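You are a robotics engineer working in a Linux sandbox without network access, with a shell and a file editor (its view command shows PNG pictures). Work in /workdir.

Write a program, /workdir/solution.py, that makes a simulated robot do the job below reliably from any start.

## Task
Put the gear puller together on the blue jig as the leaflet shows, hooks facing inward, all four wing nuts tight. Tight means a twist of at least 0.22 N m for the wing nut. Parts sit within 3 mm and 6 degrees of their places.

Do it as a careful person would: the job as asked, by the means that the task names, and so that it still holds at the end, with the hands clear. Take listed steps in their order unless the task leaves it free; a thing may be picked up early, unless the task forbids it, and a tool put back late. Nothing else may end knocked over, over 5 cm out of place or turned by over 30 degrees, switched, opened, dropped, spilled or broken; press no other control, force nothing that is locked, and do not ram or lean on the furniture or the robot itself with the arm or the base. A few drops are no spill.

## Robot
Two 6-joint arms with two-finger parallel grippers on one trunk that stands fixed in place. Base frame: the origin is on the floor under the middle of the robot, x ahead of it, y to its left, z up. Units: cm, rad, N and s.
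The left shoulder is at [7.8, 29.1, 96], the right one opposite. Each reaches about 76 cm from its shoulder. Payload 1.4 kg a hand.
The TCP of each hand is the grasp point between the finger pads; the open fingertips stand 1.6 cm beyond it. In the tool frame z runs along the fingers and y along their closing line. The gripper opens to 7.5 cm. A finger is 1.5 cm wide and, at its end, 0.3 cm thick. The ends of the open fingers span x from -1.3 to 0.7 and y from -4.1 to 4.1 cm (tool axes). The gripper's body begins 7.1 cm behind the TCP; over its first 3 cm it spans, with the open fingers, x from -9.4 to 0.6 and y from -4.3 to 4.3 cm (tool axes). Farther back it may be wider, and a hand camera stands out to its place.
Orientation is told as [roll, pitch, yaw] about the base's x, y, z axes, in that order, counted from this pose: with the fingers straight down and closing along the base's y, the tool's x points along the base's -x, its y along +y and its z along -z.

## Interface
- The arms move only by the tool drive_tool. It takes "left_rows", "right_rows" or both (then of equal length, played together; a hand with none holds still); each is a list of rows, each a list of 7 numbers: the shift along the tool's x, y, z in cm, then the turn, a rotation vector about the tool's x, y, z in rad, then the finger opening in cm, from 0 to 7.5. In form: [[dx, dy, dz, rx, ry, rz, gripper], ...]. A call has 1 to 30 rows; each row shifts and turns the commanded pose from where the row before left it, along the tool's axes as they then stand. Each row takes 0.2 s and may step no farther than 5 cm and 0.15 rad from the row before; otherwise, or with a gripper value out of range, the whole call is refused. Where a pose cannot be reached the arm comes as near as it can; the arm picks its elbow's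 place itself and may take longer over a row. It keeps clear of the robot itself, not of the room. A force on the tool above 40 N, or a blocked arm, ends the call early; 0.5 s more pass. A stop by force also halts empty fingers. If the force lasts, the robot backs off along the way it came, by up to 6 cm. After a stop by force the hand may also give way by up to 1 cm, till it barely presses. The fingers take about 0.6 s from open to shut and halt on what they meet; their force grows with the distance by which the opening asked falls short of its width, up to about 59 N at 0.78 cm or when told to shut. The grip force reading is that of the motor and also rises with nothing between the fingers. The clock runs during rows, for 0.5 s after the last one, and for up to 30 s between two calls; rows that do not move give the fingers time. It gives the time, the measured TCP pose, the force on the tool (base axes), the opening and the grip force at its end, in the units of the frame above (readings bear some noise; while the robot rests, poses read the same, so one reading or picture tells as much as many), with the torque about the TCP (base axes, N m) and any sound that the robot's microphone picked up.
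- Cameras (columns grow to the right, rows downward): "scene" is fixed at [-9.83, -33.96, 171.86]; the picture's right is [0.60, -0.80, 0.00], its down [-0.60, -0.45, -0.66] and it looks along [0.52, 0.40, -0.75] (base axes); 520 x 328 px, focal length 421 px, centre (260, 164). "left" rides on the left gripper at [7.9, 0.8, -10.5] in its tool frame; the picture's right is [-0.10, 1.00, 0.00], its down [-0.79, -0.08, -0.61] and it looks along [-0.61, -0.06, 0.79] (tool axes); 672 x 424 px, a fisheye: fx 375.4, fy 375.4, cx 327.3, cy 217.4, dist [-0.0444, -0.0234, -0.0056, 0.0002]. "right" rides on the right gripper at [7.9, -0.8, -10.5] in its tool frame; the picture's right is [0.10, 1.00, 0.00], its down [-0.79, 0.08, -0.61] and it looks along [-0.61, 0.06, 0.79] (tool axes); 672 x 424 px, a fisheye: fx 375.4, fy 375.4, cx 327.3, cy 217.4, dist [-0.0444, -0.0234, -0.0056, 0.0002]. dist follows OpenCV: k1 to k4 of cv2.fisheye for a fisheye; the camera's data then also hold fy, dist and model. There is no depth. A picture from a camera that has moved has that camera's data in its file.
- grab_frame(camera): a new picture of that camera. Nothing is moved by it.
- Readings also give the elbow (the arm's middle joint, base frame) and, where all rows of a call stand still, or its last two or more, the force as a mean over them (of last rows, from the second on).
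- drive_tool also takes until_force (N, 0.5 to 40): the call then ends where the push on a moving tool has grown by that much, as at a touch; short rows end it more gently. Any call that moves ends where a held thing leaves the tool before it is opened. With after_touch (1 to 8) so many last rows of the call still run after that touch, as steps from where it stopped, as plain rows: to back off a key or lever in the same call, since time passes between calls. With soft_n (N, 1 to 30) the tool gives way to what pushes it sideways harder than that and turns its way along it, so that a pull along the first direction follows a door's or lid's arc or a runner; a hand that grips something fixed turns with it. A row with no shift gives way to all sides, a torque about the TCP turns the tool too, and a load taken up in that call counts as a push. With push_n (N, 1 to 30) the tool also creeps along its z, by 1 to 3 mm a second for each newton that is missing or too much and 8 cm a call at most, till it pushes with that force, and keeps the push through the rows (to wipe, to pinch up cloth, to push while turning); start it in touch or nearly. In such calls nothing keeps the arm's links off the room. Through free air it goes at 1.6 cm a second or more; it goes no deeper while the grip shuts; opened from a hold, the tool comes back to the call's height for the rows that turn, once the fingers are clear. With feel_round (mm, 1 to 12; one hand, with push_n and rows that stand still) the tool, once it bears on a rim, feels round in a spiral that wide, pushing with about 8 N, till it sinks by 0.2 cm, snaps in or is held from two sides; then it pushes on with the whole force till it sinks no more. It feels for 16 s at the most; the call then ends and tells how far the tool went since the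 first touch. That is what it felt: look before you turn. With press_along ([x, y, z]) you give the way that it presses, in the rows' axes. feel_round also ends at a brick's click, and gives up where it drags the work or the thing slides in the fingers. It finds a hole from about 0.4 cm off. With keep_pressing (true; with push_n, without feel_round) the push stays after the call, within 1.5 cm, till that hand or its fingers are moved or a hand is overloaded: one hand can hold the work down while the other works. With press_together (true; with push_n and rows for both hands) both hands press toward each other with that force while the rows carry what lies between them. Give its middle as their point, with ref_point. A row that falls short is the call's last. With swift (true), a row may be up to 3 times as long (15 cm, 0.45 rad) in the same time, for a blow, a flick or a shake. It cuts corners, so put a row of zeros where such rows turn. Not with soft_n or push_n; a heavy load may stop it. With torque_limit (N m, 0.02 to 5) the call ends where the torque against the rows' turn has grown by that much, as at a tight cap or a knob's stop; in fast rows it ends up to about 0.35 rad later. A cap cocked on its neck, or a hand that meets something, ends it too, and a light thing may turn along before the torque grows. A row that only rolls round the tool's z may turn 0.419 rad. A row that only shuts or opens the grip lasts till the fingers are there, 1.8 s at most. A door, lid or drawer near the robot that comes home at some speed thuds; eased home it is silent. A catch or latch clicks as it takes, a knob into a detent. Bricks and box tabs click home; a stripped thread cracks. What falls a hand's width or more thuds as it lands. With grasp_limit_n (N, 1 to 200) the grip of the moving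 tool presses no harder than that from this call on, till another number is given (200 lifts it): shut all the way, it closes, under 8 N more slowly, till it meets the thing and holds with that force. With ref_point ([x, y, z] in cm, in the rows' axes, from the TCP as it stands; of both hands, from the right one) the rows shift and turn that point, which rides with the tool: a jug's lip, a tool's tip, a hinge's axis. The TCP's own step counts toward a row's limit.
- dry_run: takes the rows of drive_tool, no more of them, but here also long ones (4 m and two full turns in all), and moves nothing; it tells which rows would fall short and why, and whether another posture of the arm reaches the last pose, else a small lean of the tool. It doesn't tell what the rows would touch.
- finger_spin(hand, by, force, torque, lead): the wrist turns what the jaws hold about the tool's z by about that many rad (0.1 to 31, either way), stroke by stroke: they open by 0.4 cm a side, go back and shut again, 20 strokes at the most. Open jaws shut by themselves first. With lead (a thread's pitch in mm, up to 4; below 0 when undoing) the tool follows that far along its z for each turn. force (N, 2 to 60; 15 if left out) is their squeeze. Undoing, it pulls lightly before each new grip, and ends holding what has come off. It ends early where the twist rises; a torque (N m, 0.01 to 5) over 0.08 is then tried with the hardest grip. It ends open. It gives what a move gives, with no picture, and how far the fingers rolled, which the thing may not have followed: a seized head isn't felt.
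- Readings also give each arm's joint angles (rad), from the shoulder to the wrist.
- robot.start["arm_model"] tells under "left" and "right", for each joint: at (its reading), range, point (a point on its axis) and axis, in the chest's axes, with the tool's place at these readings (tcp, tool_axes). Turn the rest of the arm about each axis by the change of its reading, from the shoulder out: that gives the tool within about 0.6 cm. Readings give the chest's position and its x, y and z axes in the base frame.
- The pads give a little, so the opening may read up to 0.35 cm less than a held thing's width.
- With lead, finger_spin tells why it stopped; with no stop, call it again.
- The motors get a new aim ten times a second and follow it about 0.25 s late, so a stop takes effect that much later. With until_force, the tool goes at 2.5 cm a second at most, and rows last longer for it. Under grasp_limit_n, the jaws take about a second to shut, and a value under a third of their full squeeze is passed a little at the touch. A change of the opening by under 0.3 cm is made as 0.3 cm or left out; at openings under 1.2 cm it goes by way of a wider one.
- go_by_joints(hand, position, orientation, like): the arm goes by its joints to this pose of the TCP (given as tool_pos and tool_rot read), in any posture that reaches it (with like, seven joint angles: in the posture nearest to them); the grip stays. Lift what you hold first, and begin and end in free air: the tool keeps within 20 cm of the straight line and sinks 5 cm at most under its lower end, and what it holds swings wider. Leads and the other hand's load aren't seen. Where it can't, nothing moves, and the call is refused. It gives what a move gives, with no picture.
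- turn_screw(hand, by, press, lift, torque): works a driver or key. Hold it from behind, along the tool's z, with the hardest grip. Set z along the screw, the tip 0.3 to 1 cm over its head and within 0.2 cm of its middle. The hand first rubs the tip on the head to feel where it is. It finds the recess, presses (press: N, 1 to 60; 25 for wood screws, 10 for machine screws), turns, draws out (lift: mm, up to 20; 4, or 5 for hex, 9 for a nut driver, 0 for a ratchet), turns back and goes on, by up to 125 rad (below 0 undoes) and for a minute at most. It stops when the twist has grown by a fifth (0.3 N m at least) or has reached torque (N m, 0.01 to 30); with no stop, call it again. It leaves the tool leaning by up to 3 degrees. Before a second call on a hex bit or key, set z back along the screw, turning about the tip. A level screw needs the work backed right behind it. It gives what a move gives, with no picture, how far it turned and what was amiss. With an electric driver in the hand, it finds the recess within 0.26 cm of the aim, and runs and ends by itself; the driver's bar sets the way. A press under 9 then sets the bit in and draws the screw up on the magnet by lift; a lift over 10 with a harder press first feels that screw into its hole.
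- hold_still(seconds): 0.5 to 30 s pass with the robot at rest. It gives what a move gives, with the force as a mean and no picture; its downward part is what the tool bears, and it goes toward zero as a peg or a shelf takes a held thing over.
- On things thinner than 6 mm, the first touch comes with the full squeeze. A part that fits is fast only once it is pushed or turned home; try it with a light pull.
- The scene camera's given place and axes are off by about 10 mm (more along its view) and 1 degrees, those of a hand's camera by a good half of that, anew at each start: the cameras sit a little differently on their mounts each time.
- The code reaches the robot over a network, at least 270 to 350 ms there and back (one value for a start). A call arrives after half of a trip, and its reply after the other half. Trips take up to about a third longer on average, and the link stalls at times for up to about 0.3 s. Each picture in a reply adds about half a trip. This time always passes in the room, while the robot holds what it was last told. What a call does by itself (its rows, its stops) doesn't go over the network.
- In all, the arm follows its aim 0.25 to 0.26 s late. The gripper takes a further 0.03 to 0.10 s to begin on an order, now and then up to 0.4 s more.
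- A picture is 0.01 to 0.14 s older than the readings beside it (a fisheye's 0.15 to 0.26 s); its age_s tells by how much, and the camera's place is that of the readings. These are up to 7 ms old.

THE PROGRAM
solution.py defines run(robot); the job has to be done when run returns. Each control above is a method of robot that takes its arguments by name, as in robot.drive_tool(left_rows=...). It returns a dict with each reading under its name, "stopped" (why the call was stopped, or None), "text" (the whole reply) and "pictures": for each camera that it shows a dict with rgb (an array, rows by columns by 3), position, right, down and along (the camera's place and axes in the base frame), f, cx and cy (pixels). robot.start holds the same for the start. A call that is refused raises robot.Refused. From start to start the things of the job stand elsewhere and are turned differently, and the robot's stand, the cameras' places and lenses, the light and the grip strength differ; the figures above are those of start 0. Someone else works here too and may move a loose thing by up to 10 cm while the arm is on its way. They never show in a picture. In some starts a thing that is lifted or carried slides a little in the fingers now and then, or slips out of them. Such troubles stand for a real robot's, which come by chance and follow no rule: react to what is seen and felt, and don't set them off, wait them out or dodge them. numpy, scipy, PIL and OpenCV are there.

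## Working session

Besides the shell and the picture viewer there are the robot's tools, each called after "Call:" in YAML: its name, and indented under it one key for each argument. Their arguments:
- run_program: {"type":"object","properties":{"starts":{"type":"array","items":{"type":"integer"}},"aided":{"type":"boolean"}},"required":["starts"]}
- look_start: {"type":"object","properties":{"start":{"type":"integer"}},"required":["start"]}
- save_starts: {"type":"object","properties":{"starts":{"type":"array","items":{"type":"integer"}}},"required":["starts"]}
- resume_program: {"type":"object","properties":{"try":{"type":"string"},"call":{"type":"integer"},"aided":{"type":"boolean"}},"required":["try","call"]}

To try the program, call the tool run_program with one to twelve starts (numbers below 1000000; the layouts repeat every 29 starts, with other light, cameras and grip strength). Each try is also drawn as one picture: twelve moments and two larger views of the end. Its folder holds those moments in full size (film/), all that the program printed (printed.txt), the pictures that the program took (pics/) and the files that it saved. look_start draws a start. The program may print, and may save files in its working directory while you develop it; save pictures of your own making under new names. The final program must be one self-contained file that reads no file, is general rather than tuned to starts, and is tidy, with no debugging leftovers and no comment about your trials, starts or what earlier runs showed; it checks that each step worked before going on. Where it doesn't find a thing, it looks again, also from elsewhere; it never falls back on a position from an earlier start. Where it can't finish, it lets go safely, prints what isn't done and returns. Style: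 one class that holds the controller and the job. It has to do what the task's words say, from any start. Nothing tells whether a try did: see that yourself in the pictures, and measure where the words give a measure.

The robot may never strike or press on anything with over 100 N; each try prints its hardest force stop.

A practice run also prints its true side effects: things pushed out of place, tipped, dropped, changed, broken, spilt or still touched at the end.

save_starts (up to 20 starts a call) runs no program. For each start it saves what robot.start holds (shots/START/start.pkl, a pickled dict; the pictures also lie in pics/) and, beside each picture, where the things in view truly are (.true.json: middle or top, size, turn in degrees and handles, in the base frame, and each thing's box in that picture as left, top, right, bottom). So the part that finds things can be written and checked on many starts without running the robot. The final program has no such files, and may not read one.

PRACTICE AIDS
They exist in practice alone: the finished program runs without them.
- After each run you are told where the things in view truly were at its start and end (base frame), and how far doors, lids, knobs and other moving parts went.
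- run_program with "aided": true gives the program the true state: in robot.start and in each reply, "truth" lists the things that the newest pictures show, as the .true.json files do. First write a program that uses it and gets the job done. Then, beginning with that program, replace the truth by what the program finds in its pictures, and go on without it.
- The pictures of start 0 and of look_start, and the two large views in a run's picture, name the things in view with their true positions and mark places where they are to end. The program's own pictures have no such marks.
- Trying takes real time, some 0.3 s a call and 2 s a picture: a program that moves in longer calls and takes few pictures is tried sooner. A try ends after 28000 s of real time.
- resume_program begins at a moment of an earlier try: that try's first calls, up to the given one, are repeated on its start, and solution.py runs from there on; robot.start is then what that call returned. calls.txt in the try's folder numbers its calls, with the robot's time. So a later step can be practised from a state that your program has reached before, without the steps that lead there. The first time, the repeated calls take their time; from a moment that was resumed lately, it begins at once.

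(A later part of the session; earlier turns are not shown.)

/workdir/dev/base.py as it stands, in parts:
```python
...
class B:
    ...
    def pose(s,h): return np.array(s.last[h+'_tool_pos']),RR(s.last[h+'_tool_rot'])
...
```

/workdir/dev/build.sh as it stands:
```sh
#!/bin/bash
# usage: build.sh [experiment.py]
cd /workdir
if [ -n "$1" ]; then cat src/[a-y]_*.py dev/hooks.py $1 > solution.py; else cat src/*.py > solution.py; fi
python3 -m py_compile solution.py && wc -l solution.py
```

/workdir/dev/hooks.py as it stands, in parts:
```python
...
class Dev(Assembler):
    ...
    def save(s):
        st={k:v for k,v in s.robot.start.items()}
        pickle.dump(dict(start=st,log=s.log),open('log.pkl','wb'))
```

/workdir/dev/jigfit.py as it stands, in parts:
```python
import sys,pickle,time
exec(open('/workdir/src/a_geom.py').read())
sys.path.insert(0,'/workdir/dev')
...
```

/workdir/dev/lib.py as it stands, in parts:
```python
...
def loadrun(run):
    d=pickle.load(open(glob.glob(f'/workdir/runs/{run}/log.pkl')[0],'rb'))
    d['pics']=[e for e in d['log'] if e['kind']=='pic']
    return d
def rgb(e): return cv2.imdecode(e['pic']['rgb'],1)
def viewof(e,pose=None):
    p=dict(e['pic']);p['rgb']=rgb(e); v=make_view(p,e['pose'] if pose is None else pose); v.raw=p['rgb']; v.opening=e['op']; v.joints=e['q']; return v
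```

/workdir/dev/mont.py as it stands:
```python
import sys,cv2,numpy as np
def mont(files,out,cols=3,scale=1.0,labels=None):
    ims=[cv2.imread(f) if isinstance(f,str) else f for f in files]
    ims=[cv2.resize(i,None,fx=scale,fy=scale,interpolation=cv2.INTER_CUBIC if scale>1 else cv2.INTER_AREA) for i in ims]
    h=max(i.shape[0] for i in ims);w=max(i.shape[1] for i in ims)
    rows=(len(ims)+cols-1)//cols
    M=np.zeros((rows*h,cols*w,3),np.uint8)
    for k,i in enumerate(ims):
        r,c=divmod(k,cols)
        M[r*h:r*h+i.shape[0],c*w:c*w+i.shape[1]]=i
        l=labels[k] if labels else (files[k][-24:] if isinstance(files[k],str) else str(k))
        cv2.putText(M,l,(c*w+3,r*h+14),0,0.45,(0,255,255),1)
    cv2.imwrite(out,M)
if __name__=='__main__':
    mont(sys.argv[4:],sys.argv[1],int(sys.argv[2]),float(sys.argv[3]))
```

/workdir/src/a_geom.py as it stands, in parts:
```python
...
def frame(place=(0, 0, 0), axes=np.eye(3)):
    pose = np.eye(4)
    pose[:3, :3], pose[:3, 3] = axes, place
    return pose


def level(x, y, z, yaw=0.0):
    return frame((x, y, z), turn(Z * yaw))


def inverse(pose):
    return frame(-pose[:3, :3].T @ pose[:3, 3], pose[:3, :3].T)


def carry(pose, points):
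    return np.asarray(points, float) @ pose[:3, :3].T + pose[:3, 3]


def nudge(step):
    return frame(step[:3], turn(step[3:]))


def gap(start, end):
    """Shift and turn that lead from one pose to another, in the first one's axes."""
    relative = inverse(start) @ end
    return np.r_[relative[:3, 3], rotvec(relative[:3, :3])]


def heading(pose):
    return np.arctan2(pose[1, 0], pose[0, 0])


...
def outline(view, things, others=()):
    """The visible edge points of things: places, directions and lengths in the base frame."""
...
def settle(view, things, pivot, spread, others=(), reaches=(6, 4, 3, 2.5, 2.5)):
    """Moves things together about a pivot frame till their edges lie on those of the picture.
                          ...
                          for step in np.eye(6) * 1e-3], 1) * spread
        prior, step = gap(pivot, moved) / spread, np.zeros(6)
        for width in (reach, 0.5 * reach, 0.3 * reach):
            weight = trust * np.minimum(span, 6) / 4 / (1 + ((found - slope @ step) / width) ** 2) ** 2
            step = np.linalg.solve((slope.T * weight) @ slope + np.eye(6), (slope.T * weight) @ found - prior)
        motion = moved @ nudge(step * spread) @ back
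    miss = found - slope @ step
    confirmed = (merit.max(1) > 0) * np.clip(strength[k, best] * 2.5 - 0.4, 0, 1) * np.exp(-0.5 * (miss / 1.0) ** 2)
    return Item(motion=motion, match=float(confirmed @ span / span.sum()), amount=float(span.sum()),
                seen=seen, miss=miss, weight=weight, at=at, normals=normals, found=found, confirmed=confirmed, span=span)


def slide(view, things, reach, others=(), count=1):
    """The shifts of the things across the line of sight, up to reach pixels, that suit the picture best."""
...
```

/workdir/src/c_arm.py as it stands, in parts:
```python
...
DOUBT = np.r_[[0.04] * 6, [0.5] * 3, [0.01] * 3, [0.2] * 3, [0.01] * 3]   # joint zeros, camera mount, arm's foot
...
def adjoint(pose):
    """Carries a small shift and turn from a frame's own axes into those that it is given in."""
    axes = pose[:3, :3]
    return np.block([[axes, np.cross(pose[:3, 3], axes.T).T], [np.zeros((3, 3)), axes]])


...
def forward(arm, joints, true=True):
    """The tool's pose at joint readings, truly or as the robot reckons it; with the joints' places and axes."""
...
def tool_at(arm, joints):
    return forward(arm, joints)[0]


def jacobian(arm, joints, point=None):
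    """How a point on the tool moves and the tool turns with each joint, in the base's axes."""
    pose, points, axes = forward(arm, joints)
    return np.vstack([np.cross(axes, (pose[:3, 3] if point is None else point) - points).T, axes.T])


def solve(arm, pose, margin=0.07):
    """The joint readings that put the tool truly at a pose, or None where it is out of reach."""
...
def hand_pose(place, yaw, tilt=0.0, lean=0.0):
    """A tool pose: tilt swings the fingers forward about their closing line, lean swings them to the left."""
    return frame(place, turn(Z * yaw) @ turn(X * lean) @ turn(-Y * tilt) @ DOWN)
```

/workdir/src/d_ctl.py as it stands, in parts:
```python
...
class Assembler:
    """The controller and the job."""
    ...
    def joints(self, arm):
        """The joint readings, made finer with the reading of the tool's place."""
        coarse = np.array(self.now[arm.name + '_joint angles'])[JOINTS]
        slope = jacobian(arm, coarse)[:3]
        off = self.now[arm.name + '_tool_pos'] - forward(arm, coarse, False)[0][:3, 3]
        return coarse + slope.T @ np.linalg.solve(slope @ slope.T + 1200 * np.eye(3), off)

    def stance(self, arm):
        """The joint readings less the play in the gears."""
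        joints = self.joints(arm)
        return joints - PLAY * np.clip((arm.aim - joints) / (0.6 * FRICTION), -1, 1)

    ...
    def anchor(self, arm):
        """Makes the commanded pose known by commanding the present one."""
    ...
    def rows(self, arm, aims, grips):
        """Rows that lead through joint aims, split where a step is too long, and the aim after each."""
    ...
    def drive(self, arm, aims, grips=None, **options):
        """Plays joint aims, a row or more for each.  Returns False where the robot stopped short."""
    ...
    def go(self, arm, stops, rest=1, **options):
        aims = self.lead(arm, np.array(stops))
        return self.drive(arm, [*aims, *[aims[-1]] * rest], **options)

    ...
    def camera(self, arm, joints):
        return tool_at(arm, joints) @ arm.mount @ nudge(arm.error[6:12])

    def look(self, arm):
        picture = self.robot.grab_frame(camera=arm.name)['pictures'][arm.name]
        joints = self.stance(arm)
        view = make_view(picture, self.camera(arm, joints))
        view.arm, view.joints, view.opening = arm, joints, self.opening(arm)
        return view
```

Call:
run_program:
  starts: [12,19,4]
  aided: true

```text
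start 12: the program crashed; ended at 155 s after 100 calls; force stops 0; side effects: none; picture: runs/008_start12/film.png
truly, at the start (base frame, cm): puller yoke middle [50.2, 48.7, 76.3], turned 156.0 degrees; puller jaw middle [28.0, 61.4, 75.5], turned -179.0 degrees; puller jaw middle [41.8, 70.9, 75.5], turned 111.0 degrees; link bolt middle [25.3, 9.5, 76.9], turned 78.0 degrees; puller link middle [48.4, 6.7, 75.9], turned 0.0 degrees; brass washer middle [32.8, 6.7, 75.8], turned -90.0 degrees; link bolt middle [27.7, 19.7, 76.0], turned 57.0 degrees; puller link middle [48.4, 0.9, 75.9], turned 0.0 degrees; brass washer middle [32.8, 0.9, 75.8], turned -90.0 degrees; link bolt middle [23.4, 32.7, 76.0], turned 76.0 degrees; puller link middle [48.4, -4.9, 75.9], turned 0.0 degrees; brass washer middle [32.8, -4.9, 75.8], turned -90.0 degrees; link bolt middle [57.3, -15.7, 76.0], turned 109.0 degrees; puller link middle [48.4, -10.7, 75.9], turned 0.0 degrees; brass washer middle [32.8, -10.7, 75.8], turned -90.0 degrees; wing nut middle [25.6, 27.6, 75.1], turned -142.0 degrees
truly, at the end (base frame, cm): puller jaw middle [41.8, 70.9, 75.5], turned 111.0 degrees; link bolt middle [25.3, 9.5, 76.9], turned 78.0 degrees; puller link middle [48.4, 6.7, 75.9], turned 0.0 degrees; brass washer middle [32.8, 6.7, 75.8], turned -90.0 degrees; link bolt middle [27.7, 19.7, 76.0], turned 57.0 degrees; puller link middle [48.4, 0.9, 75.9], turned 0.0 degrees; brass washer middle [32.8, 0.9, 75.8], turned -90.0 degrees; link bolt middle [23.4, 32.7, 76.0], turned 76.0 degrees; puller link middle [48.4, -4.9, 75.9], turned 0.0 degrees; brass washer middle [32.8, -4.9, 75.8], turned -90.0 degrees; link bolt middle [57.3, -15.7, 76.0], turned 109.0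 degrees; puller link middle [48.4, -10.7, 75.9], turned 0.0 degrees; brass washer middle [32.8, -10.7, 75.8], turned -90.0 degrees; wing nut middle [25.6, 27.6, 75.1], turned -142.0 degrees; wing nut middle [31.3, -24.3, 75.1], turned -96.0 degrees; wing nut middle [43.3, -19.8, 75.1], turned 72.0 degrees
!! 92 drive_tool None ["row 2 (row 2: the arm would meet the robot's body; short by 3.2 cm and 0.035 rad)"]
!! 99 drive_tool None ["row 3 (row 3: the arm would meet the robot's body; short by 0.6 cm and 0.105 rad)"]
Traceback (most recent call last):
  File "solution.py", line 577, in run
    orbit(L,np.array(t['centre']),9,(17,22) if big else (13,17),81.5,2 if big else 1)
    ~~~~~^^^^^^^^^^^^^^^^^^^^^^^^^^^^^^^^^^^^^^^^^^^^^^^^^^^^^^^^^^^^^^^^^^^^^^^^^^^^
  File "solution.py", line 566, in orbit
    else: j.go(a,[q],2)
          ~~~~^^^^^^^^^
  File "solution.py", line 497, in go
    return self.drive(arm, [*aims, *[aims[-1]] * rest], **options)
           ~~~~~~~~~~^^^^^^^^^^^^^^^^^^^^^^^^^^^^^^^^^^^^^^^^^^^^^
  File "solution.py", line 536, in drive
    q0=s.joints(arm); ok=super().drive(arm,aims,*a,**k)
                         ~~~~~~~~~~~~~^^^^^^^^^^^^^^^^^
  File "solution.py", line 486, in drive
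    self.anchor(arm)
    ~~~~~~~~~~~^^^^^
  File "solution.py", line 455, in anchor
    self.now = self.robot.go_by_joints(hand=arm.name, position=pose[:3, 3].tolist(), orientation=angles.tolist(),
               ~~~~~~~~~~~~~~~~~~~~~~~^^^^^^^^^^^^^^^^^^^^^^^^^^^^^^^^^^^^^^^^^^^^^^^^^^^^^^^^^^^^^^^^^^^^^^^^^^^
  File "solution.py", line 520, in call
    r=f(**k); s.n+=1; s.last=r
Refused: it found no way there; nothing moved

start 19: the program ran to its end; ended at 243 s after 146 calls; force stops 0; side effects: none; picture: runs/008_start19/film.png
truly, at the start (base frame, cm): puller yoke middle [28.4, 40.9, 76.1], turned -59.0 degrees; puller jaw middle [30.2, 66.2, 75.5], turned 173.0 degrees; puller jaw middle [54.2, 52.9, 75.5], turned 176.0 degrees; link bolt middle [23.6, 17.5, 76.0], turned -20.0 degrees; puller link middle [48.4, 6.7, 75.9], turned 0.0 degrees; brass washer middle [32.8, 6.7, 75.8], turned -90.0 degrees; link bolt middle [58.7, 37.8, 76.0], turned 108.0 degrees; puller link middle [48.4, 0.9, 75.9], turned 0.0 degrees; brass washer middle [32.8, 0.9, 75.8], turned -90.0 degrees; link bolt middle [29.3, -20.1, 76.0], turned 79.0 degrees; puller link middle [48.4, -4.9, 75.9], turned 0.0 degrees; brass washer middle [32.8, -4.9, 75.8], turned -90.0 degrees; link bolt middle [59.5, -8.5, 76.0], turned 56.0 degrees; puller link middle [48.4, -10.7, 75.9], turned 0.0 degrees; brass washer middle [32.8, -10.7, 75.8], turned -90.0 degrees; wing nut middle [26.8, -16.9, 74.7], turned -172.0 degrees
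truly, at the end (base frame, cm): puller yoke middle [28.4, 40.9, 76.1], turned -59.0 degrees; puller jaw middle [30.2, 66.2, 75.5], turned 173.0 degrees; puller jaw middle [54.2, 52.9, 75.5], turned 176.0 degrees; link bolt middle [23.6, 17.5, 76.0], turned -20.0 degrees; puller link middle [48.4, 6.7, 75.9], turned 0.0 degrees; brass washer middle [32.8, 6.7, 75.8], turned -90.0 degrees; link bolt middle [58.7, 37.8, 76.0], turned 108.0 degrees; puller link middle [48.4, 0.9, 75.9], turned 0.0 degrees; brass washer middle [32.8, 0.9, 75.8], turned -90.0 degrees; link bolt middle [29.3, -20.1, 76.0], turned 79.0 degrees; puller link middle [48.4, -4.9, 75.9], turned 0.0 degrees; brass washer middle [32.8, -4.9, 75.8], turned -90.0 degrees; link bolt middle [59.5, -8.5, 76.0], turned 56.0 degrees; puller link middle [48.4, -10.7, 75.9], turned 0.0 degrees; brass washer middle [32.8, -10.7, 75.8], turned -90.0 degrees; wing nut middle [26.8, -16.9, 74.7], turned -172.0 degrees

start 4: the program ran to its end; ended at 197 s after 127 calls; force stops 0; side effects: none; picture: runs/008_start4/film.png
truly, at the start (base frame, cm): puller yoke middle [58.6, 60.7, 76.6], turned -161.0 degrees; puller jaw middle [36.3, 60.2, 75.5], turned -172.0 degrees; puller jaw middle [47.2, 32.7, 75.6], turned -48.0 degrees; link bolt middle [33.4, 12.5, 74.7], turned 95.0 degrees; puller link middle [53.4, 1.7, 75.9], turned 0.0 degrees; brass washer middle [37.8, 1.7, 75.8], turned -90.0 degrees; link bolt middle [66.7, -4.4, 76.0], turned -93.0 degrees; puller link middle [53.4, -4.1, 75.9], turned 0.0 degrees; brass washer middle [37.8, -4.1, 75.8], turned -90.0 degrees; link bolt middle [27.1, 16.0, 76.0], turned -36.0 degrees; puller link middle [53.4, -9.9,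 75.9], turned 0.0 degrees; brass washer middle [37.8, -9.9, 75.8], turned -90.0 degrees; link bolt middle [64.7, -22.6, 76.0], turned -176.0 degrees; puller link middle [53.4, -15.7, 75.9], turned 0.0 degrees; brass washer middle [37.8, -15.7, 75.8], turned -90.0 degrees; wing nut middle [56.5, -28.3, 75.1], turned -74.0 degrees
truly, at the end (base frame, cm): puller yoke middle [58.6, 60.7, 76.6], turned -161.0 degrees; puller jaw middle [36.3, 60.2, 75.5], turned -172.0 degrees; puller jaw middle [47.2, 32.7, 75.6], turned -48.0 degrees; link bolt middle [33.4, 12.5, 74.7], turned 95.0 degrees; puller link middle [53.4, 1.7, 75.9], turned 0.0 degrees; brass washer middle [37.8, 1.7, 75.8], turned -90.0 degrees; link bolt middle [66.7, -4.4, 76.0], turned -93.0 degrees; puller link middle [53.4, -4.1, 75.9], turned 0.0 degrees; brass washer middle [37.8, -4.1, 75.8], turned -90.0 degrees; link bolt middle [27.1, 16.0, 76.0], turned -36.0 degrees; puller link middle [53.4, -9.9, 75.9], turned 0.0 degrees; brass washer middle [37.8, -9.9, 75.8], turned -90.0 degrees; link bolt middle [64.7, -22.6, 76.0], turned -176.0 degrees; puller link middle [53.4, -15.7, 75.9], turned 0.0 degrees; brass washer middle [37.8, -15.7, 75.8], turned -90.0 degrees; wing nut middle [56.5, -28.3, 75.1], turned -74.0 degrees
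```

```bash
cd /workdir; cat > dev/show.py <<'E'
exec(open('/workdir/dev/lib.py').read())
d=loadrun(sys.argv[1]); L=d['pics']
idx=eval(sys.argv[2]); 
mont([cv2.rotate(rgb(L[i])[:,:,::-1],cv2.ROTATE_180) for i in idx],'/workdir/tmp/a.png',int(sys.argv[3]),float(sys.argv[4]),[f"{i} #{L[i]['n']} {L[i].get('tag','')}" for i in idx])
print(len(L))
E
python3 -c "
exec(open('dev/lib.py').read())
for r in ('008_start19','008_start4'):
  print([(i,e['tag'][-5:]) for i,e in enumerate(loadrun(r)['pics'])][::3])
"; python3 dev/show.py 008_start19 "[10,11,12,13]+list(range(-5,0))" 3 0.85
```

```text
[(0, 'jig'), (3, 'jig'), (6, 'jig'), (9, 'jig'), (12, 'fing'), (15, ' yoke'), (18, ' yoke'), (21, ' yoke'), (24, 'r jaw'), (27, 'r jaw'), (30, 'r jaw'), (33, 'r jaw'), (36, 'r jaw'), (39, 'r jaw'), (42, ' link'), (45, ' link'), (48, 'asher'), (51, ' link'), (54, ' link'), (57, 'asher'), (60, 'asher'), (63, 'side'), (66, 'side')]
[(0, 'jig'), (3, 'jig'), (6, 'jig'), (9, 'jig'), (12, 'fing'), (15, ' yoke'), (18, ' yoke'), (21, ' yoke'), (24, 'r jaw'), (27, 'r jaw'), (30, 'r jaw'), (33, 'r jaw'), (36, 'r jaw'), (39, 'r jaw'), (42, ' link'), (45, ' link'), (48, 'asher'), (51, 'side'), (54, 'side')]
67
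```

View /workdir/tmp/a.png

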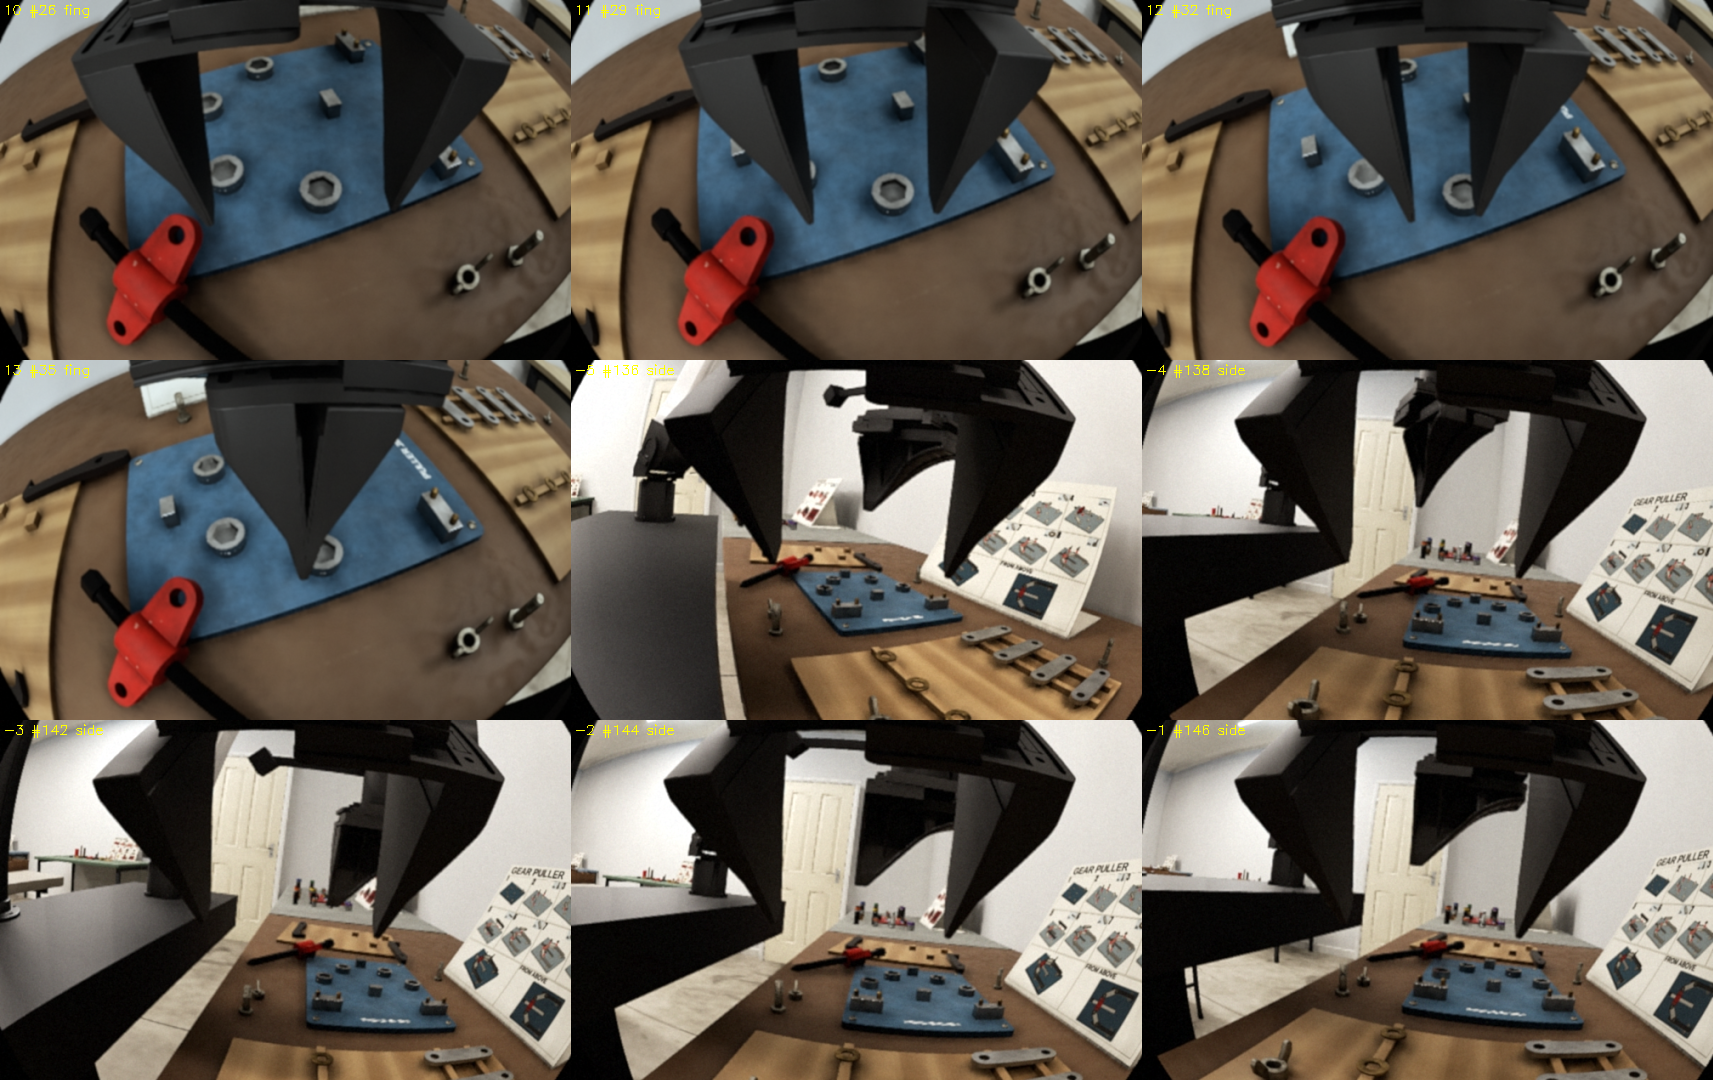

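```bash
cd /workdir; python3 - <<'E'
s=open('src/a_geom.py').read()
s=s.replace("""    return Item(motion=motion, match=float(confirmed @ span / span.sum()), amount=float(span.sum()),
""","""    doubt = np.linalg.inv((slope.T * weight) @ slope + np.eye(6)) * np.outer(spread, spread)
    return Item(motion=motion, match=float(confirmed @ span / span.sum()), amount=float(span.sum()), doubt=doubt,
""")
open('src/a_geom.py','w').write(s)
E
cat > src/e_cal.py <<'E'

    # ------------------------------------------------------------ calibrating

    def calibrate(self, move_jig):
        """Fits the joints' zeros, the cameras' mounts and the arms' feet to all sightings of the jig."""
        scale = np.r_[DOUBT, DOUBT, np.array([5, 5, 0.5]) * (1 if move_jig else 1e-6)]
        for _ in range(3):
            normal, pull = np.eye(39), -np.r_[self.arms[0].error, self.arms[1].error, 0, 0, 0] / scale
            for sighting in self.sightings:
                arm = sighting.arm
                first = 18 * (arm is self.arms[1])
                mount = arm.mount @ nudge(arm.error[6:12])
                slope = np.zeros((6, 39))
                if sighting.joints is None:
                    miss = gap(np.eye(4), sighting.camera @ inverse(mount))
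                else:
                    tool = tool_at(arm, sighting.joints)
                    miss = gap(tool, self.jig.pose @ sighting.camera @ inverse(mount))
                    slope[:, first:first + 6] = np.kron(np.eye(2), tool[:3, :3].T) @ jacobian(arm, sighting.joints)
                    slope[:, first + 12:first + 18] = adjoint(inverse(tool) @ frame(arm.foot))
                    slope[:, 36:] = -adjoint(inverse(tool) @ self.jig.pose)[:, [0, 1, 5]]
                slope[:, first + 6:first + 12] = adjoint(mount)
                slope *= scale
                weight = np.linalg.inv(sighting.doubt)
                weight /= 1 + miss @ weight @ miss / 40
                normal += slope.T @ weight @ slope
                pull += slope.T @ weight @ miss
            step = np.linalg.solve(normal, pull) * scale
            self.arms[0].error += step[:18]
            self.arms[1].error += step[18:36]
            self.jig.pose = self.jig.pose @ level(step[36], step[37], 0, step[38])
E
cat > dev/offcal.py <<'E'
exec(open('/workdir/dev/lib.py').read())
def gripmask(views):
    g=np.array([v.rgb.max(2) for v in views]); m=np.percentile(g,80,axis=0)<85
    lab,n=ndimage.label(m); m=lab==np.bincount(lab[m]).argmax()
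    return cv2.dilate(m.astype(np.uint8),np.ones((9,9),np.uint8))
def offcal(run,jig0,verbose=True):
    d=loadrun(run); j=Assembler(Item(start=d['start'])); j.jig.pose=level(*jig0,75); A={a.name:a for a in j.arms}
    P=d['pics']
    for e in P: e['v']=viewof(e)
    for h in A:
        vs=[e['v'] for e in P if e['h']==h and e['op']>7.3 and e.get('tag')!='side']
        if len(vs)>4:
            m=gripmask(vs)
            for v in vs: v.usable[m>0]=0
    for rnd in range(3):
        j.sightings=[] if rnd else j.sightings
        for e in P:
            if e['op']<7.3 or (rnd==0 and e.get('tag')!='jig'): continue
            a=A[e['h']]; v=e['v']; v.pose=j.camera(a,e['q']); tool=tool_at(a,e['q']); th=[(j.jig.shape,j.jig.pose)]
            if len(outline(v,th).points)<200: continue
            ms=[m for _,m in slide(v,th,42,count=3)] if rnd==0 else [np.eye(4)]; best=None
            for m in ms:
                f=settle(v,[(j.jig.shape,m@j.jig.pose)],m@tool,np.array([1,1,1,.05,.05,.05])*(1 if rnd==0 else 0.3),reaches=(10,8,6,4,3,2.5,2.5) if rnd==0 else (4,3,2.5,2.5)); f.T=f.motion@m@j.jig.pose
                if best is None or f.match>best.match: best=f
            e['match']=best.match
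            if best.match>0.6:
                j.sightings.append(Item(arm=a,joints=e['q'],camera=inverse(best.T)@v.pose,doubt=best.doubt+np.diag(np.r_[[.06]*3,[.002]*3]**2)))
                e['cj']=inverse(best.T)@v.pose
                if rnd==0: j.calibrate(True)
        j.calibrate(True);j.calibrate(True)
    r=[]
    for e in P:
        a=A[e['h']];e['v'].pose=j.camera(a,e['q'])
        if 'cj' in e: r.append(gap(e['v'].pose,j.jig.pose@e['cj']))
    if verbose: print(run,len(r),'rms',np.sqrt((np.array(r)**2).mean(0)),j.jig.pose[:2,3],heading(j.jig.pose))
    return j,P
E
cat > dev/e2.py <<'E'
def run(robot):
    j=Dev(robot); L,R=j.arms
    T=robot.start['truth']
    link=max([t['centre'] for t in T if t['name']=='puller link'],key=lambda c:c[1])
    jig=np.array([link[0]-6.3,link[1]+23.3,75.])
    rng=np.random.default_rng(1)
    for a in j.arms: j.anchor(a)
    def orbit(a,target,n,dist,zmin,jit=1.,yr=1.6):
        P=[]
        for it in range(6000):
            rad=np.arctan2(*(target[:2]-a.foot[:2])[::-1]); yw=rng.uniform(-yr,yr)
            H=hand_pose([0,0,0],rad+yw,rng.uniform(-0.5,0.6),rng.uniform(-0.25,0.25))
            v=H[:3,:3]@np.array([-0.38,0,0.925]); cam=target+np.r_[rng.uniform(-jit,jit,2),0]-v*rng.uniform(*dist)
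            H[:3,3]=cam-H[:3,:3]@np.array([7.9,0,-10.5])
            if H[2,3]<zmin or cam[2]<zmin+3 or carry(H,[-9.4,0,-7])[2]<zmin or cam[0]<21 or H[0,3]<23: continue
            q=solve(a,H,0.12)
            if q is None: continue
            P.append((yw,q))
            if len(P)==n: break
        for yw,q in sorted(P,key=lambda t:t[0]):
            way=[j.joints(a)+(q-j.joints(a))*k/10 for k in range(11)]
            if min(tool_at(a,x)[2,3] for x in way)<zmin-0.5 or np.linalg.norm(tool_at(a,q)[:3,3]-j.tool(a)[:3,3])>10:
                st=[solve(a,frame([0,0,5])@tool_at(a,x),0.03) for x in (way[0],way[5],q)]
                j.go(a,[x for x in st if x is not None]+[q],2)
            else: j.go(a,[q],2)
            j.look(a); j.log[-1]['tag']=tag
    park=np.array([-0.5,0.1,1.7,1.3,1.57,0])
    j.go(L,[park])
    tag='jig'; orbit(R,jig,10,(20,28),84,5)
    T=T+[t for t in j.robot.last['truth'] if t not in T]
    seen=[]
    for t in T:
        if t['name'] in('wing nut','link bolt') and t['centre'] not in seen and t['centre'][0]>29 and np.hypot(t['centre'][0]-6,t['centre'][1]+30)<52:
            seen.append(t['centre']); tag=t['name']; orbit(R,np.array(t['centre']),7,(14,18),80.5)
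            for e in j.log[-14:]: e['at']=t
    for op in (7.5,5,2.5,0):
        j.go(R,[solve(R,hand_pose(jig+[-10,-6,10],0.5))],1,grips=op); j.drive(R,[R.aim]*3); j.look(R); j.log[-1]['tag']='fing'
    j.drive(R,[R.aim]*3,7.5)
    j.go(R,[park])
    tag='jig'; orbit(L,jig,10,(20,28),84,5)
    j.go(L,[solve(L,hand_pose([38,6,90],0))]); j.drive(L,[L.aim]*3,0)
    for p,yw,tl in (([38,-4,96],1.57,0.7),([30,-3,95],1.1,0.6),([38,-2,94],1.7,0.9),([44,-4,95],1.9,0.8)):
        q=solve(R,hand_pose(p,yw,tl))
        if q is not None: j.go(R,[q],2); j.look(R); j.log[-1].update(tag='side',ql=j.stance(L))
    j.go(R,[park]); j.go(L,[park])
    # probe the body
    a=R
    for y in (-5,-52):
      for z in (76,80,84):
        for tl,yw in ((0,0),(-0.4,0),(0,1.2 if y>-30 else -1.2)):
            p0=forward(a,a.aim,False)[0]; rows=[]
            for x in [34]+list(range(32,14,-1)):
                p=hand_pose([x,y,z],yw,tl); rows.append([*gap(p0,p).tolist(),7.5]); p0=p
            t=robot.dry_run(right_rows=rows)['text']
            import re
            m=re.search(r'\(row (\d+): ([^;]*)',t)
            print(y,z,tl,yw,(34-int(m.group(1)),m.group(2)) if m else t[:80])
    j.save()
E
dev/build.sh dev/e2.py
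```

```text
631 solution.py
```

Call:
run_program:
  starts: [5,13]
  aided: true

```text
start 5: the program crashed; ended at 143 s after 96 calls; force stops 0; side effects: none; picture: runs/009_start5/film.png
truly, at the start (base frame, cm): puller yoke middle [48.4, 24.0, 76.6], turned 147.0 degrees; puller jaw middle [33.2, 27.9, 75.5], turned -177.0 degrees; puller jaw middle [31.5, 3.0, 74.6], turned -11.0 degrees; link bolt middle [26.2, -28.1, 76.0], turned 17.0 degrees; puller link middle [53.4, -28.3, 75.9], turned 0.0 degrees; brass washer middle [37.8, -28.3, 75.8], turned -90.0 degrees; link bolt middle [36.6, -54.3, 76.0], turned -154.0 degrees; puller link middle [53.4, -34.1, 75.9], turned 0.0 degrees; brass washer middle [37.8, -34.1, 75.8], turned -90.0 degrees; link bolt middle [26.2, -47.8, 76.0], turned -40.0 degrees; puller link middle [53.4, -39.9, 75.9], turned 0.0 degrees; brass washer middle [37.8, -39.9, 75.8], turned -90.0 degrees; link bolt middle [51.2, -21.8, 76.0], turned 14.0 degrees; puller link middle [53.4, -45.7, 75.9], turned 0.0 degrees; brass washer middle [37.8, -45.7, 75.8], turned -90.0 degrees; wing nut middle [58.6, -20.6, 75.1], turned -35.0 degrees
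truly, at the end (base frame, cm): puller yoke middle [48.4, 24.0, 76.6], turned 147.0 degrees; puller jaw middle [33.2, 27.9, 75.5], turned -177.0 degrees; puller jaw middle [31.5, 3.0, 74.6], turned -11.0 degrees; link bolt middle [26.2, -28.1, 76.0], turned 17.0 degrees; puller link middle [53.4, -28.3, 75.9], turned 0.0 degrees; brass washer middle [37.8, -28.3, 75.8], turned -90.0 degrees; link bolt middle [36.6, -54.3, 76.0], turned -154.0 degrees; puller link middle [53.4, -34.1, 75.9], turned 0.0 degrees; brass washer middle [37.8, -34.1, 75.8], turned -90.0 degrees; link bolt middle [26.2, -47.8, 76.0], turned -40.0 degrees; puller link middle [53.4, -39.9, 75.9], turned 0.0 degrees; brass washer middle [37.8, -39.9, 75.8], turned -90.0 degrees; link bolt middle [51.2, -21.8, 76.0], turned 14.0 degrees; puller link middle [53.4, -45.7, 75.9], turned 0.0 degrees; brass washer middle [37.8, -45.7, 75.8], turned -90.0 degrees; wing nut middle [58.6, -20.6, 75.1], turned -35.0 degrees
!! 95 drive_tool None ['row 2 (row 2: the arm would meet the other arm; short by 1.6 cm and 0.07 rad)']
Traceback (most recent call last):
  File "solution.py", line 617, in run
    if q is not None: j.go(R,[q],2); j.look(R); j.log[-1].update(tag='side',ql=j.stance(L))
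                      ~~~~^^^^^^^^^
  File "solution.py", line 498, in go
    return self.drive(arm, [*aims, *[aims[-1]] * rest], **options)
           ~~~~~~~~~~^^^^^^^^^^^^^^^^^^^^^^^^^^^^^^^^^^^^^^^^^^^^^
  File "solution.py", line 568, in drive
    q0=s.joints(arm); ok=super().drive(arm,aims,*a,**k)
                         ~~~~~~~~~~~~~^^^^^^^^^^^^^^^^^
  File "solution.py", line 487, in drive
    self.anchor(arm)
    ~~~~~~~~~~~^^^^^
  File "solution.py", line 456, in anchor
    self.now = self.robot.go_by_joints(hand=arm.name, position=pose[:3, 3].tolist(), orientation=angles.tolist(),
               ~~~~~~~~~~~~~~~~~~~~~~~^^^^^^^^^^^^^^^^^^^^^^^^^^^^^^^^^^^^^^^^^^^^^^^^^^^^^^^^^^^^^^^^^^^^^^^^^^^
  File "solution.py", line 552, in call
    r=f(**k); s.n+=1; s.last=r
Refused: it found no way there; nothing moved

start 13: the program crashed; ended at 191 s after 124 calls; force stops 0; side effects: none; picture: runs/009_start13/film.png
truly, at the start (base frame, cm): puller yoke middle [40.5, 11.9, 76.7], turned -54.0 degrees; puller jaw middle [31.3, 35.7, 75.5], turned 177.0 degrees; puller jaw middle [38.6, 35.3, 75.5], turned -3.0 degrees; link bolt middle [39.0, -47.5, 74.7], turned 4.0 degrees; puller link middle [48.4, -23.3, 75.9], turned 0.0 degrees; brass washer middle [32.8, -23.3, 75.8], turned -90.0 degrees; link bolt middle [32.4, -49.7, 76.0], turned 177.0 degrees; puller link middle [48.4, -29.1, 75.9], turned 0.0 degrees; brass washer middle [32.8, -29.1, 75.8], turned -90.0 degrees; link bolt middle [40.9, -50.2, 76.0], turned -165.0 degrees; puller link middle [48.4, -34.9, 75.9], turned 0.0 degrees; brass washer middle [32.8, -34.9, 75.8], turned -90.0 degrees; link bolt middle [35.7, -55.2, 76.0], turned -6.0 degrees; puller link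 middle [48.4, -40.7, 75.9], turned 0.0 degrees; brass washer middle [32.8, -40.7, 75.8], turned -90.0 degrees; wing nut middle [23.0, -10.3, 75.1], turned 39.0 degrees
truly, at the end (base frame, cm): puller yoke middle [40.5, 11.9, 76.7], turned -54.0 degrees; puller jaw middle [31.3, 35.7, 75.5], turned 177.0 degrees; puller jaw middle [38.6, 35.3, 75.5], turned -3.0 degrees; puller link middle [48.4, -23.3, 75.9], turned 0.0 degrees; brass washer middle [32.8, -23.3, 75.8], turned -90.0 degrees; puller link middle [48.4, -29.1, 75.9], turned 0.0 degrees; brass washer middle [32.8, -29.1, 75.8], turned -90.0 degrees; puller link middle [48.4, -34.9, 75.9], turned 0.0 degrees; brass washer middle [32.8, -34.9, 75.8], turned -90.0 degrees; puller link middle [48.4, -40.7, 75.9], turned 0.0 degrees; wing nut middle [23.0, -10.3, 75.1], turned 39.0 degrees; wing nut middle [23.5, -19.3, 75.4], turned 97.0 degrees; wing nut middle [34.4, -15.6, 75.4], turned -88.0 degrees; wing nut middle [49.5, -17.7, 74.7], turned -10.0 degrees; yoke board middle [42.2, 35.0, 75.1], turned -93.0 degrees; leaflet middle [70.6, 4.0, 87.3], turned -93.0 degrees
!! 123 drive_tool None ['row 1 (row 1: the arm would meet the other arm; short by 0.3 cm and 0.017 rad)']
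Traceback (most recent call last):
  File "solution.py", line 617, in run
    if q is not None: j.go(R,[q],2); j.look(R); j.log[-1].update(tag='side',ql=j.stance(L))
                      ~~~~^^^^^^^^^
  File "solution.py", line 498, in go
    return self.drive(arm, [*aims, *[aims[-1]] * rest], **options)
           ~~~~~~~~~~^^^^^^^^^^^^^^^^^^^^^^^^^^^^^^^^^^^^^^^^^^^^^
  File "solution.py", line 568, in drive
    q0=s.joints(arm); ok=super().drive(arm,aims,*a,**k)
                         ~~~~~~~~~~~~~^^^^^^^^^^^^^^^^^
  File "solution.py", line 487, in drive
    self.anchor(arm)
    ~~~~~~~~~~~^^^^^
  File "solution.py", line 456, in anchor
    self.now = self.robot.go_by_joints(hand=arm.name, position=pose[:3, 3].tolist(), orientation=angles.tolist(),
               ~~~~~~~~~~~~~~~~~~~~~~~^^^^^^^^^^^^^^^^^^^^^^^^^^^^^^^^^^^^^^^^^^^^^^^^^^^^^^^^^^^^^^^^^^^^^^^^^^^
  File "solution.py", line 552, in call
    r=f(**k); s.n+=1; s.last=r
Refused: it found no way there; nothing moved
```

```bash
cd /workdir; ls -la . src dev; wc -l src/*.py dev/*.py
```

```text
.:
total 76
drwxr-xr-x 10 agent agent  4096 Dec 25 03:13 .
drwxr-xr-x 22 root  root   4096 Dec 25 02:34 ..
drwxr-xr-x  2 agent agent  4096 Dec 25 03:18 __pycache__
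drwxr-xr-x  2 agent agent  4096 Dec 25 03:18 dev
drwxr-xr-x  2 agent agent  4096 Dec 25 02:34 pics
drwxr-xr-x 16 agent agent  4096 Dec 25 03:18 runs
drwxr-xr-x 42 agent agent  4096 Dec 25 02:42 shots
-rw-r--r--  1 agent agent 30820 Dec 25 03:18 solution.py
drwxr-xr-x  2 agent agent  4096 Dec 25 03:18 src
drwxr-xr-x  3 agent agent  4096 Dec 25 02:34 start0
drwxr-xr-x  2 agent agent  4096 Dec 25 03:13 tmp

dev:
total 72
drwxr-xr-x  2 agent agent 4096 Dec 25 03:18 .
drwxr-xr-x 10 agent agent 4096 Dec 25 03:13 ..
-rw-r--r--  1 agent agent 2848 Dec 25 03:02 ba.py
-rw-r--r--  1 agent agent  953 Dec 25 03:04 ba2.py
-rw-r--r--  1 agent agent 2775 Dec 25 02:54 base.py
-rwxr-xr-x  1 agent agent  220 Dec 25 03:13 build.sh
-rw-r--r--  1 agent agent 2973 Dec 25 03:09 cal.py
-rw-r--r--  1 agent agent 2748 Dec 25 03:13 e1.py
-rw-r--r--  1 agent agent 3043 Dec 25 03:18 e2.py
-rw-r--r--  1 agent agent 1856 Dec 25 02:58 geo.py
-rw-r--r--  1 agent agent 1708 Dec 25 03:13 hooks.py
-rw-r--r--  1 agent agent 3078 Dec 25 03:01 jigfit.py
-rw-r--r--  1 agent agent 1371 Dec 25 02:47 kin.py
-rw-r--r--  1 agent agent 1380 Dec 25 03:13 lib.py
-rw-r--r--  1 agent agent  788 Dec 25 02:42 mont.py
-rw-r--r--  1 agent agent 1992 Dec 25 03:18 offcal.py
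-rw-r--r--  1 agent agent  296 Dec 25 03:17 show.py
-rw-r--r--  1 agent agent  750 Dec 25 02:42 truths.py

src:
total 48
drwxr-xr-x  2 agent agent  4096 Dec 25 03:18 .
drwxr-xr-x 10 agent agent  4096 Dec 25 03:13 ..
-rw-r--r--  1 agent agent 13900 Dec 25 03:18 a_geom.py
-rw-r--r--  1 agent agent  1098 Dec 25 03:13 b_shapes.py
-rw-r--r--  1 agent agent  4869 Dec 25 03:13 c_arm.py
-rw-r--r--  1 agent agent  4410 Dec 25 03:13 d_ctl.py
-rw-r--r--  1 agent agent  1792 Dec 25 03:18 e_cal.py
  295 src/a_geom.py
   26 src/b_shapes.py
   94 src/c_arm.py
   95 src/d_ctl.py
   31 src/e_cal.py
   44 dev/ba.py
   13 dev/ba2.py
   48 dev/base.py
   42 dev/cal.py
   50 dev/e1.py
   58 dev/e2.py
   37 dev/geo.py
   32 dev/hooks.py
   59 dev/jigfit.py
   30 dev/kin.py
   24 dev/lib.py
   15 dev/mont.py
   36 dev/offcal.py
    5 dev/show.py
   13 dev/truths.py
 1047 total
```

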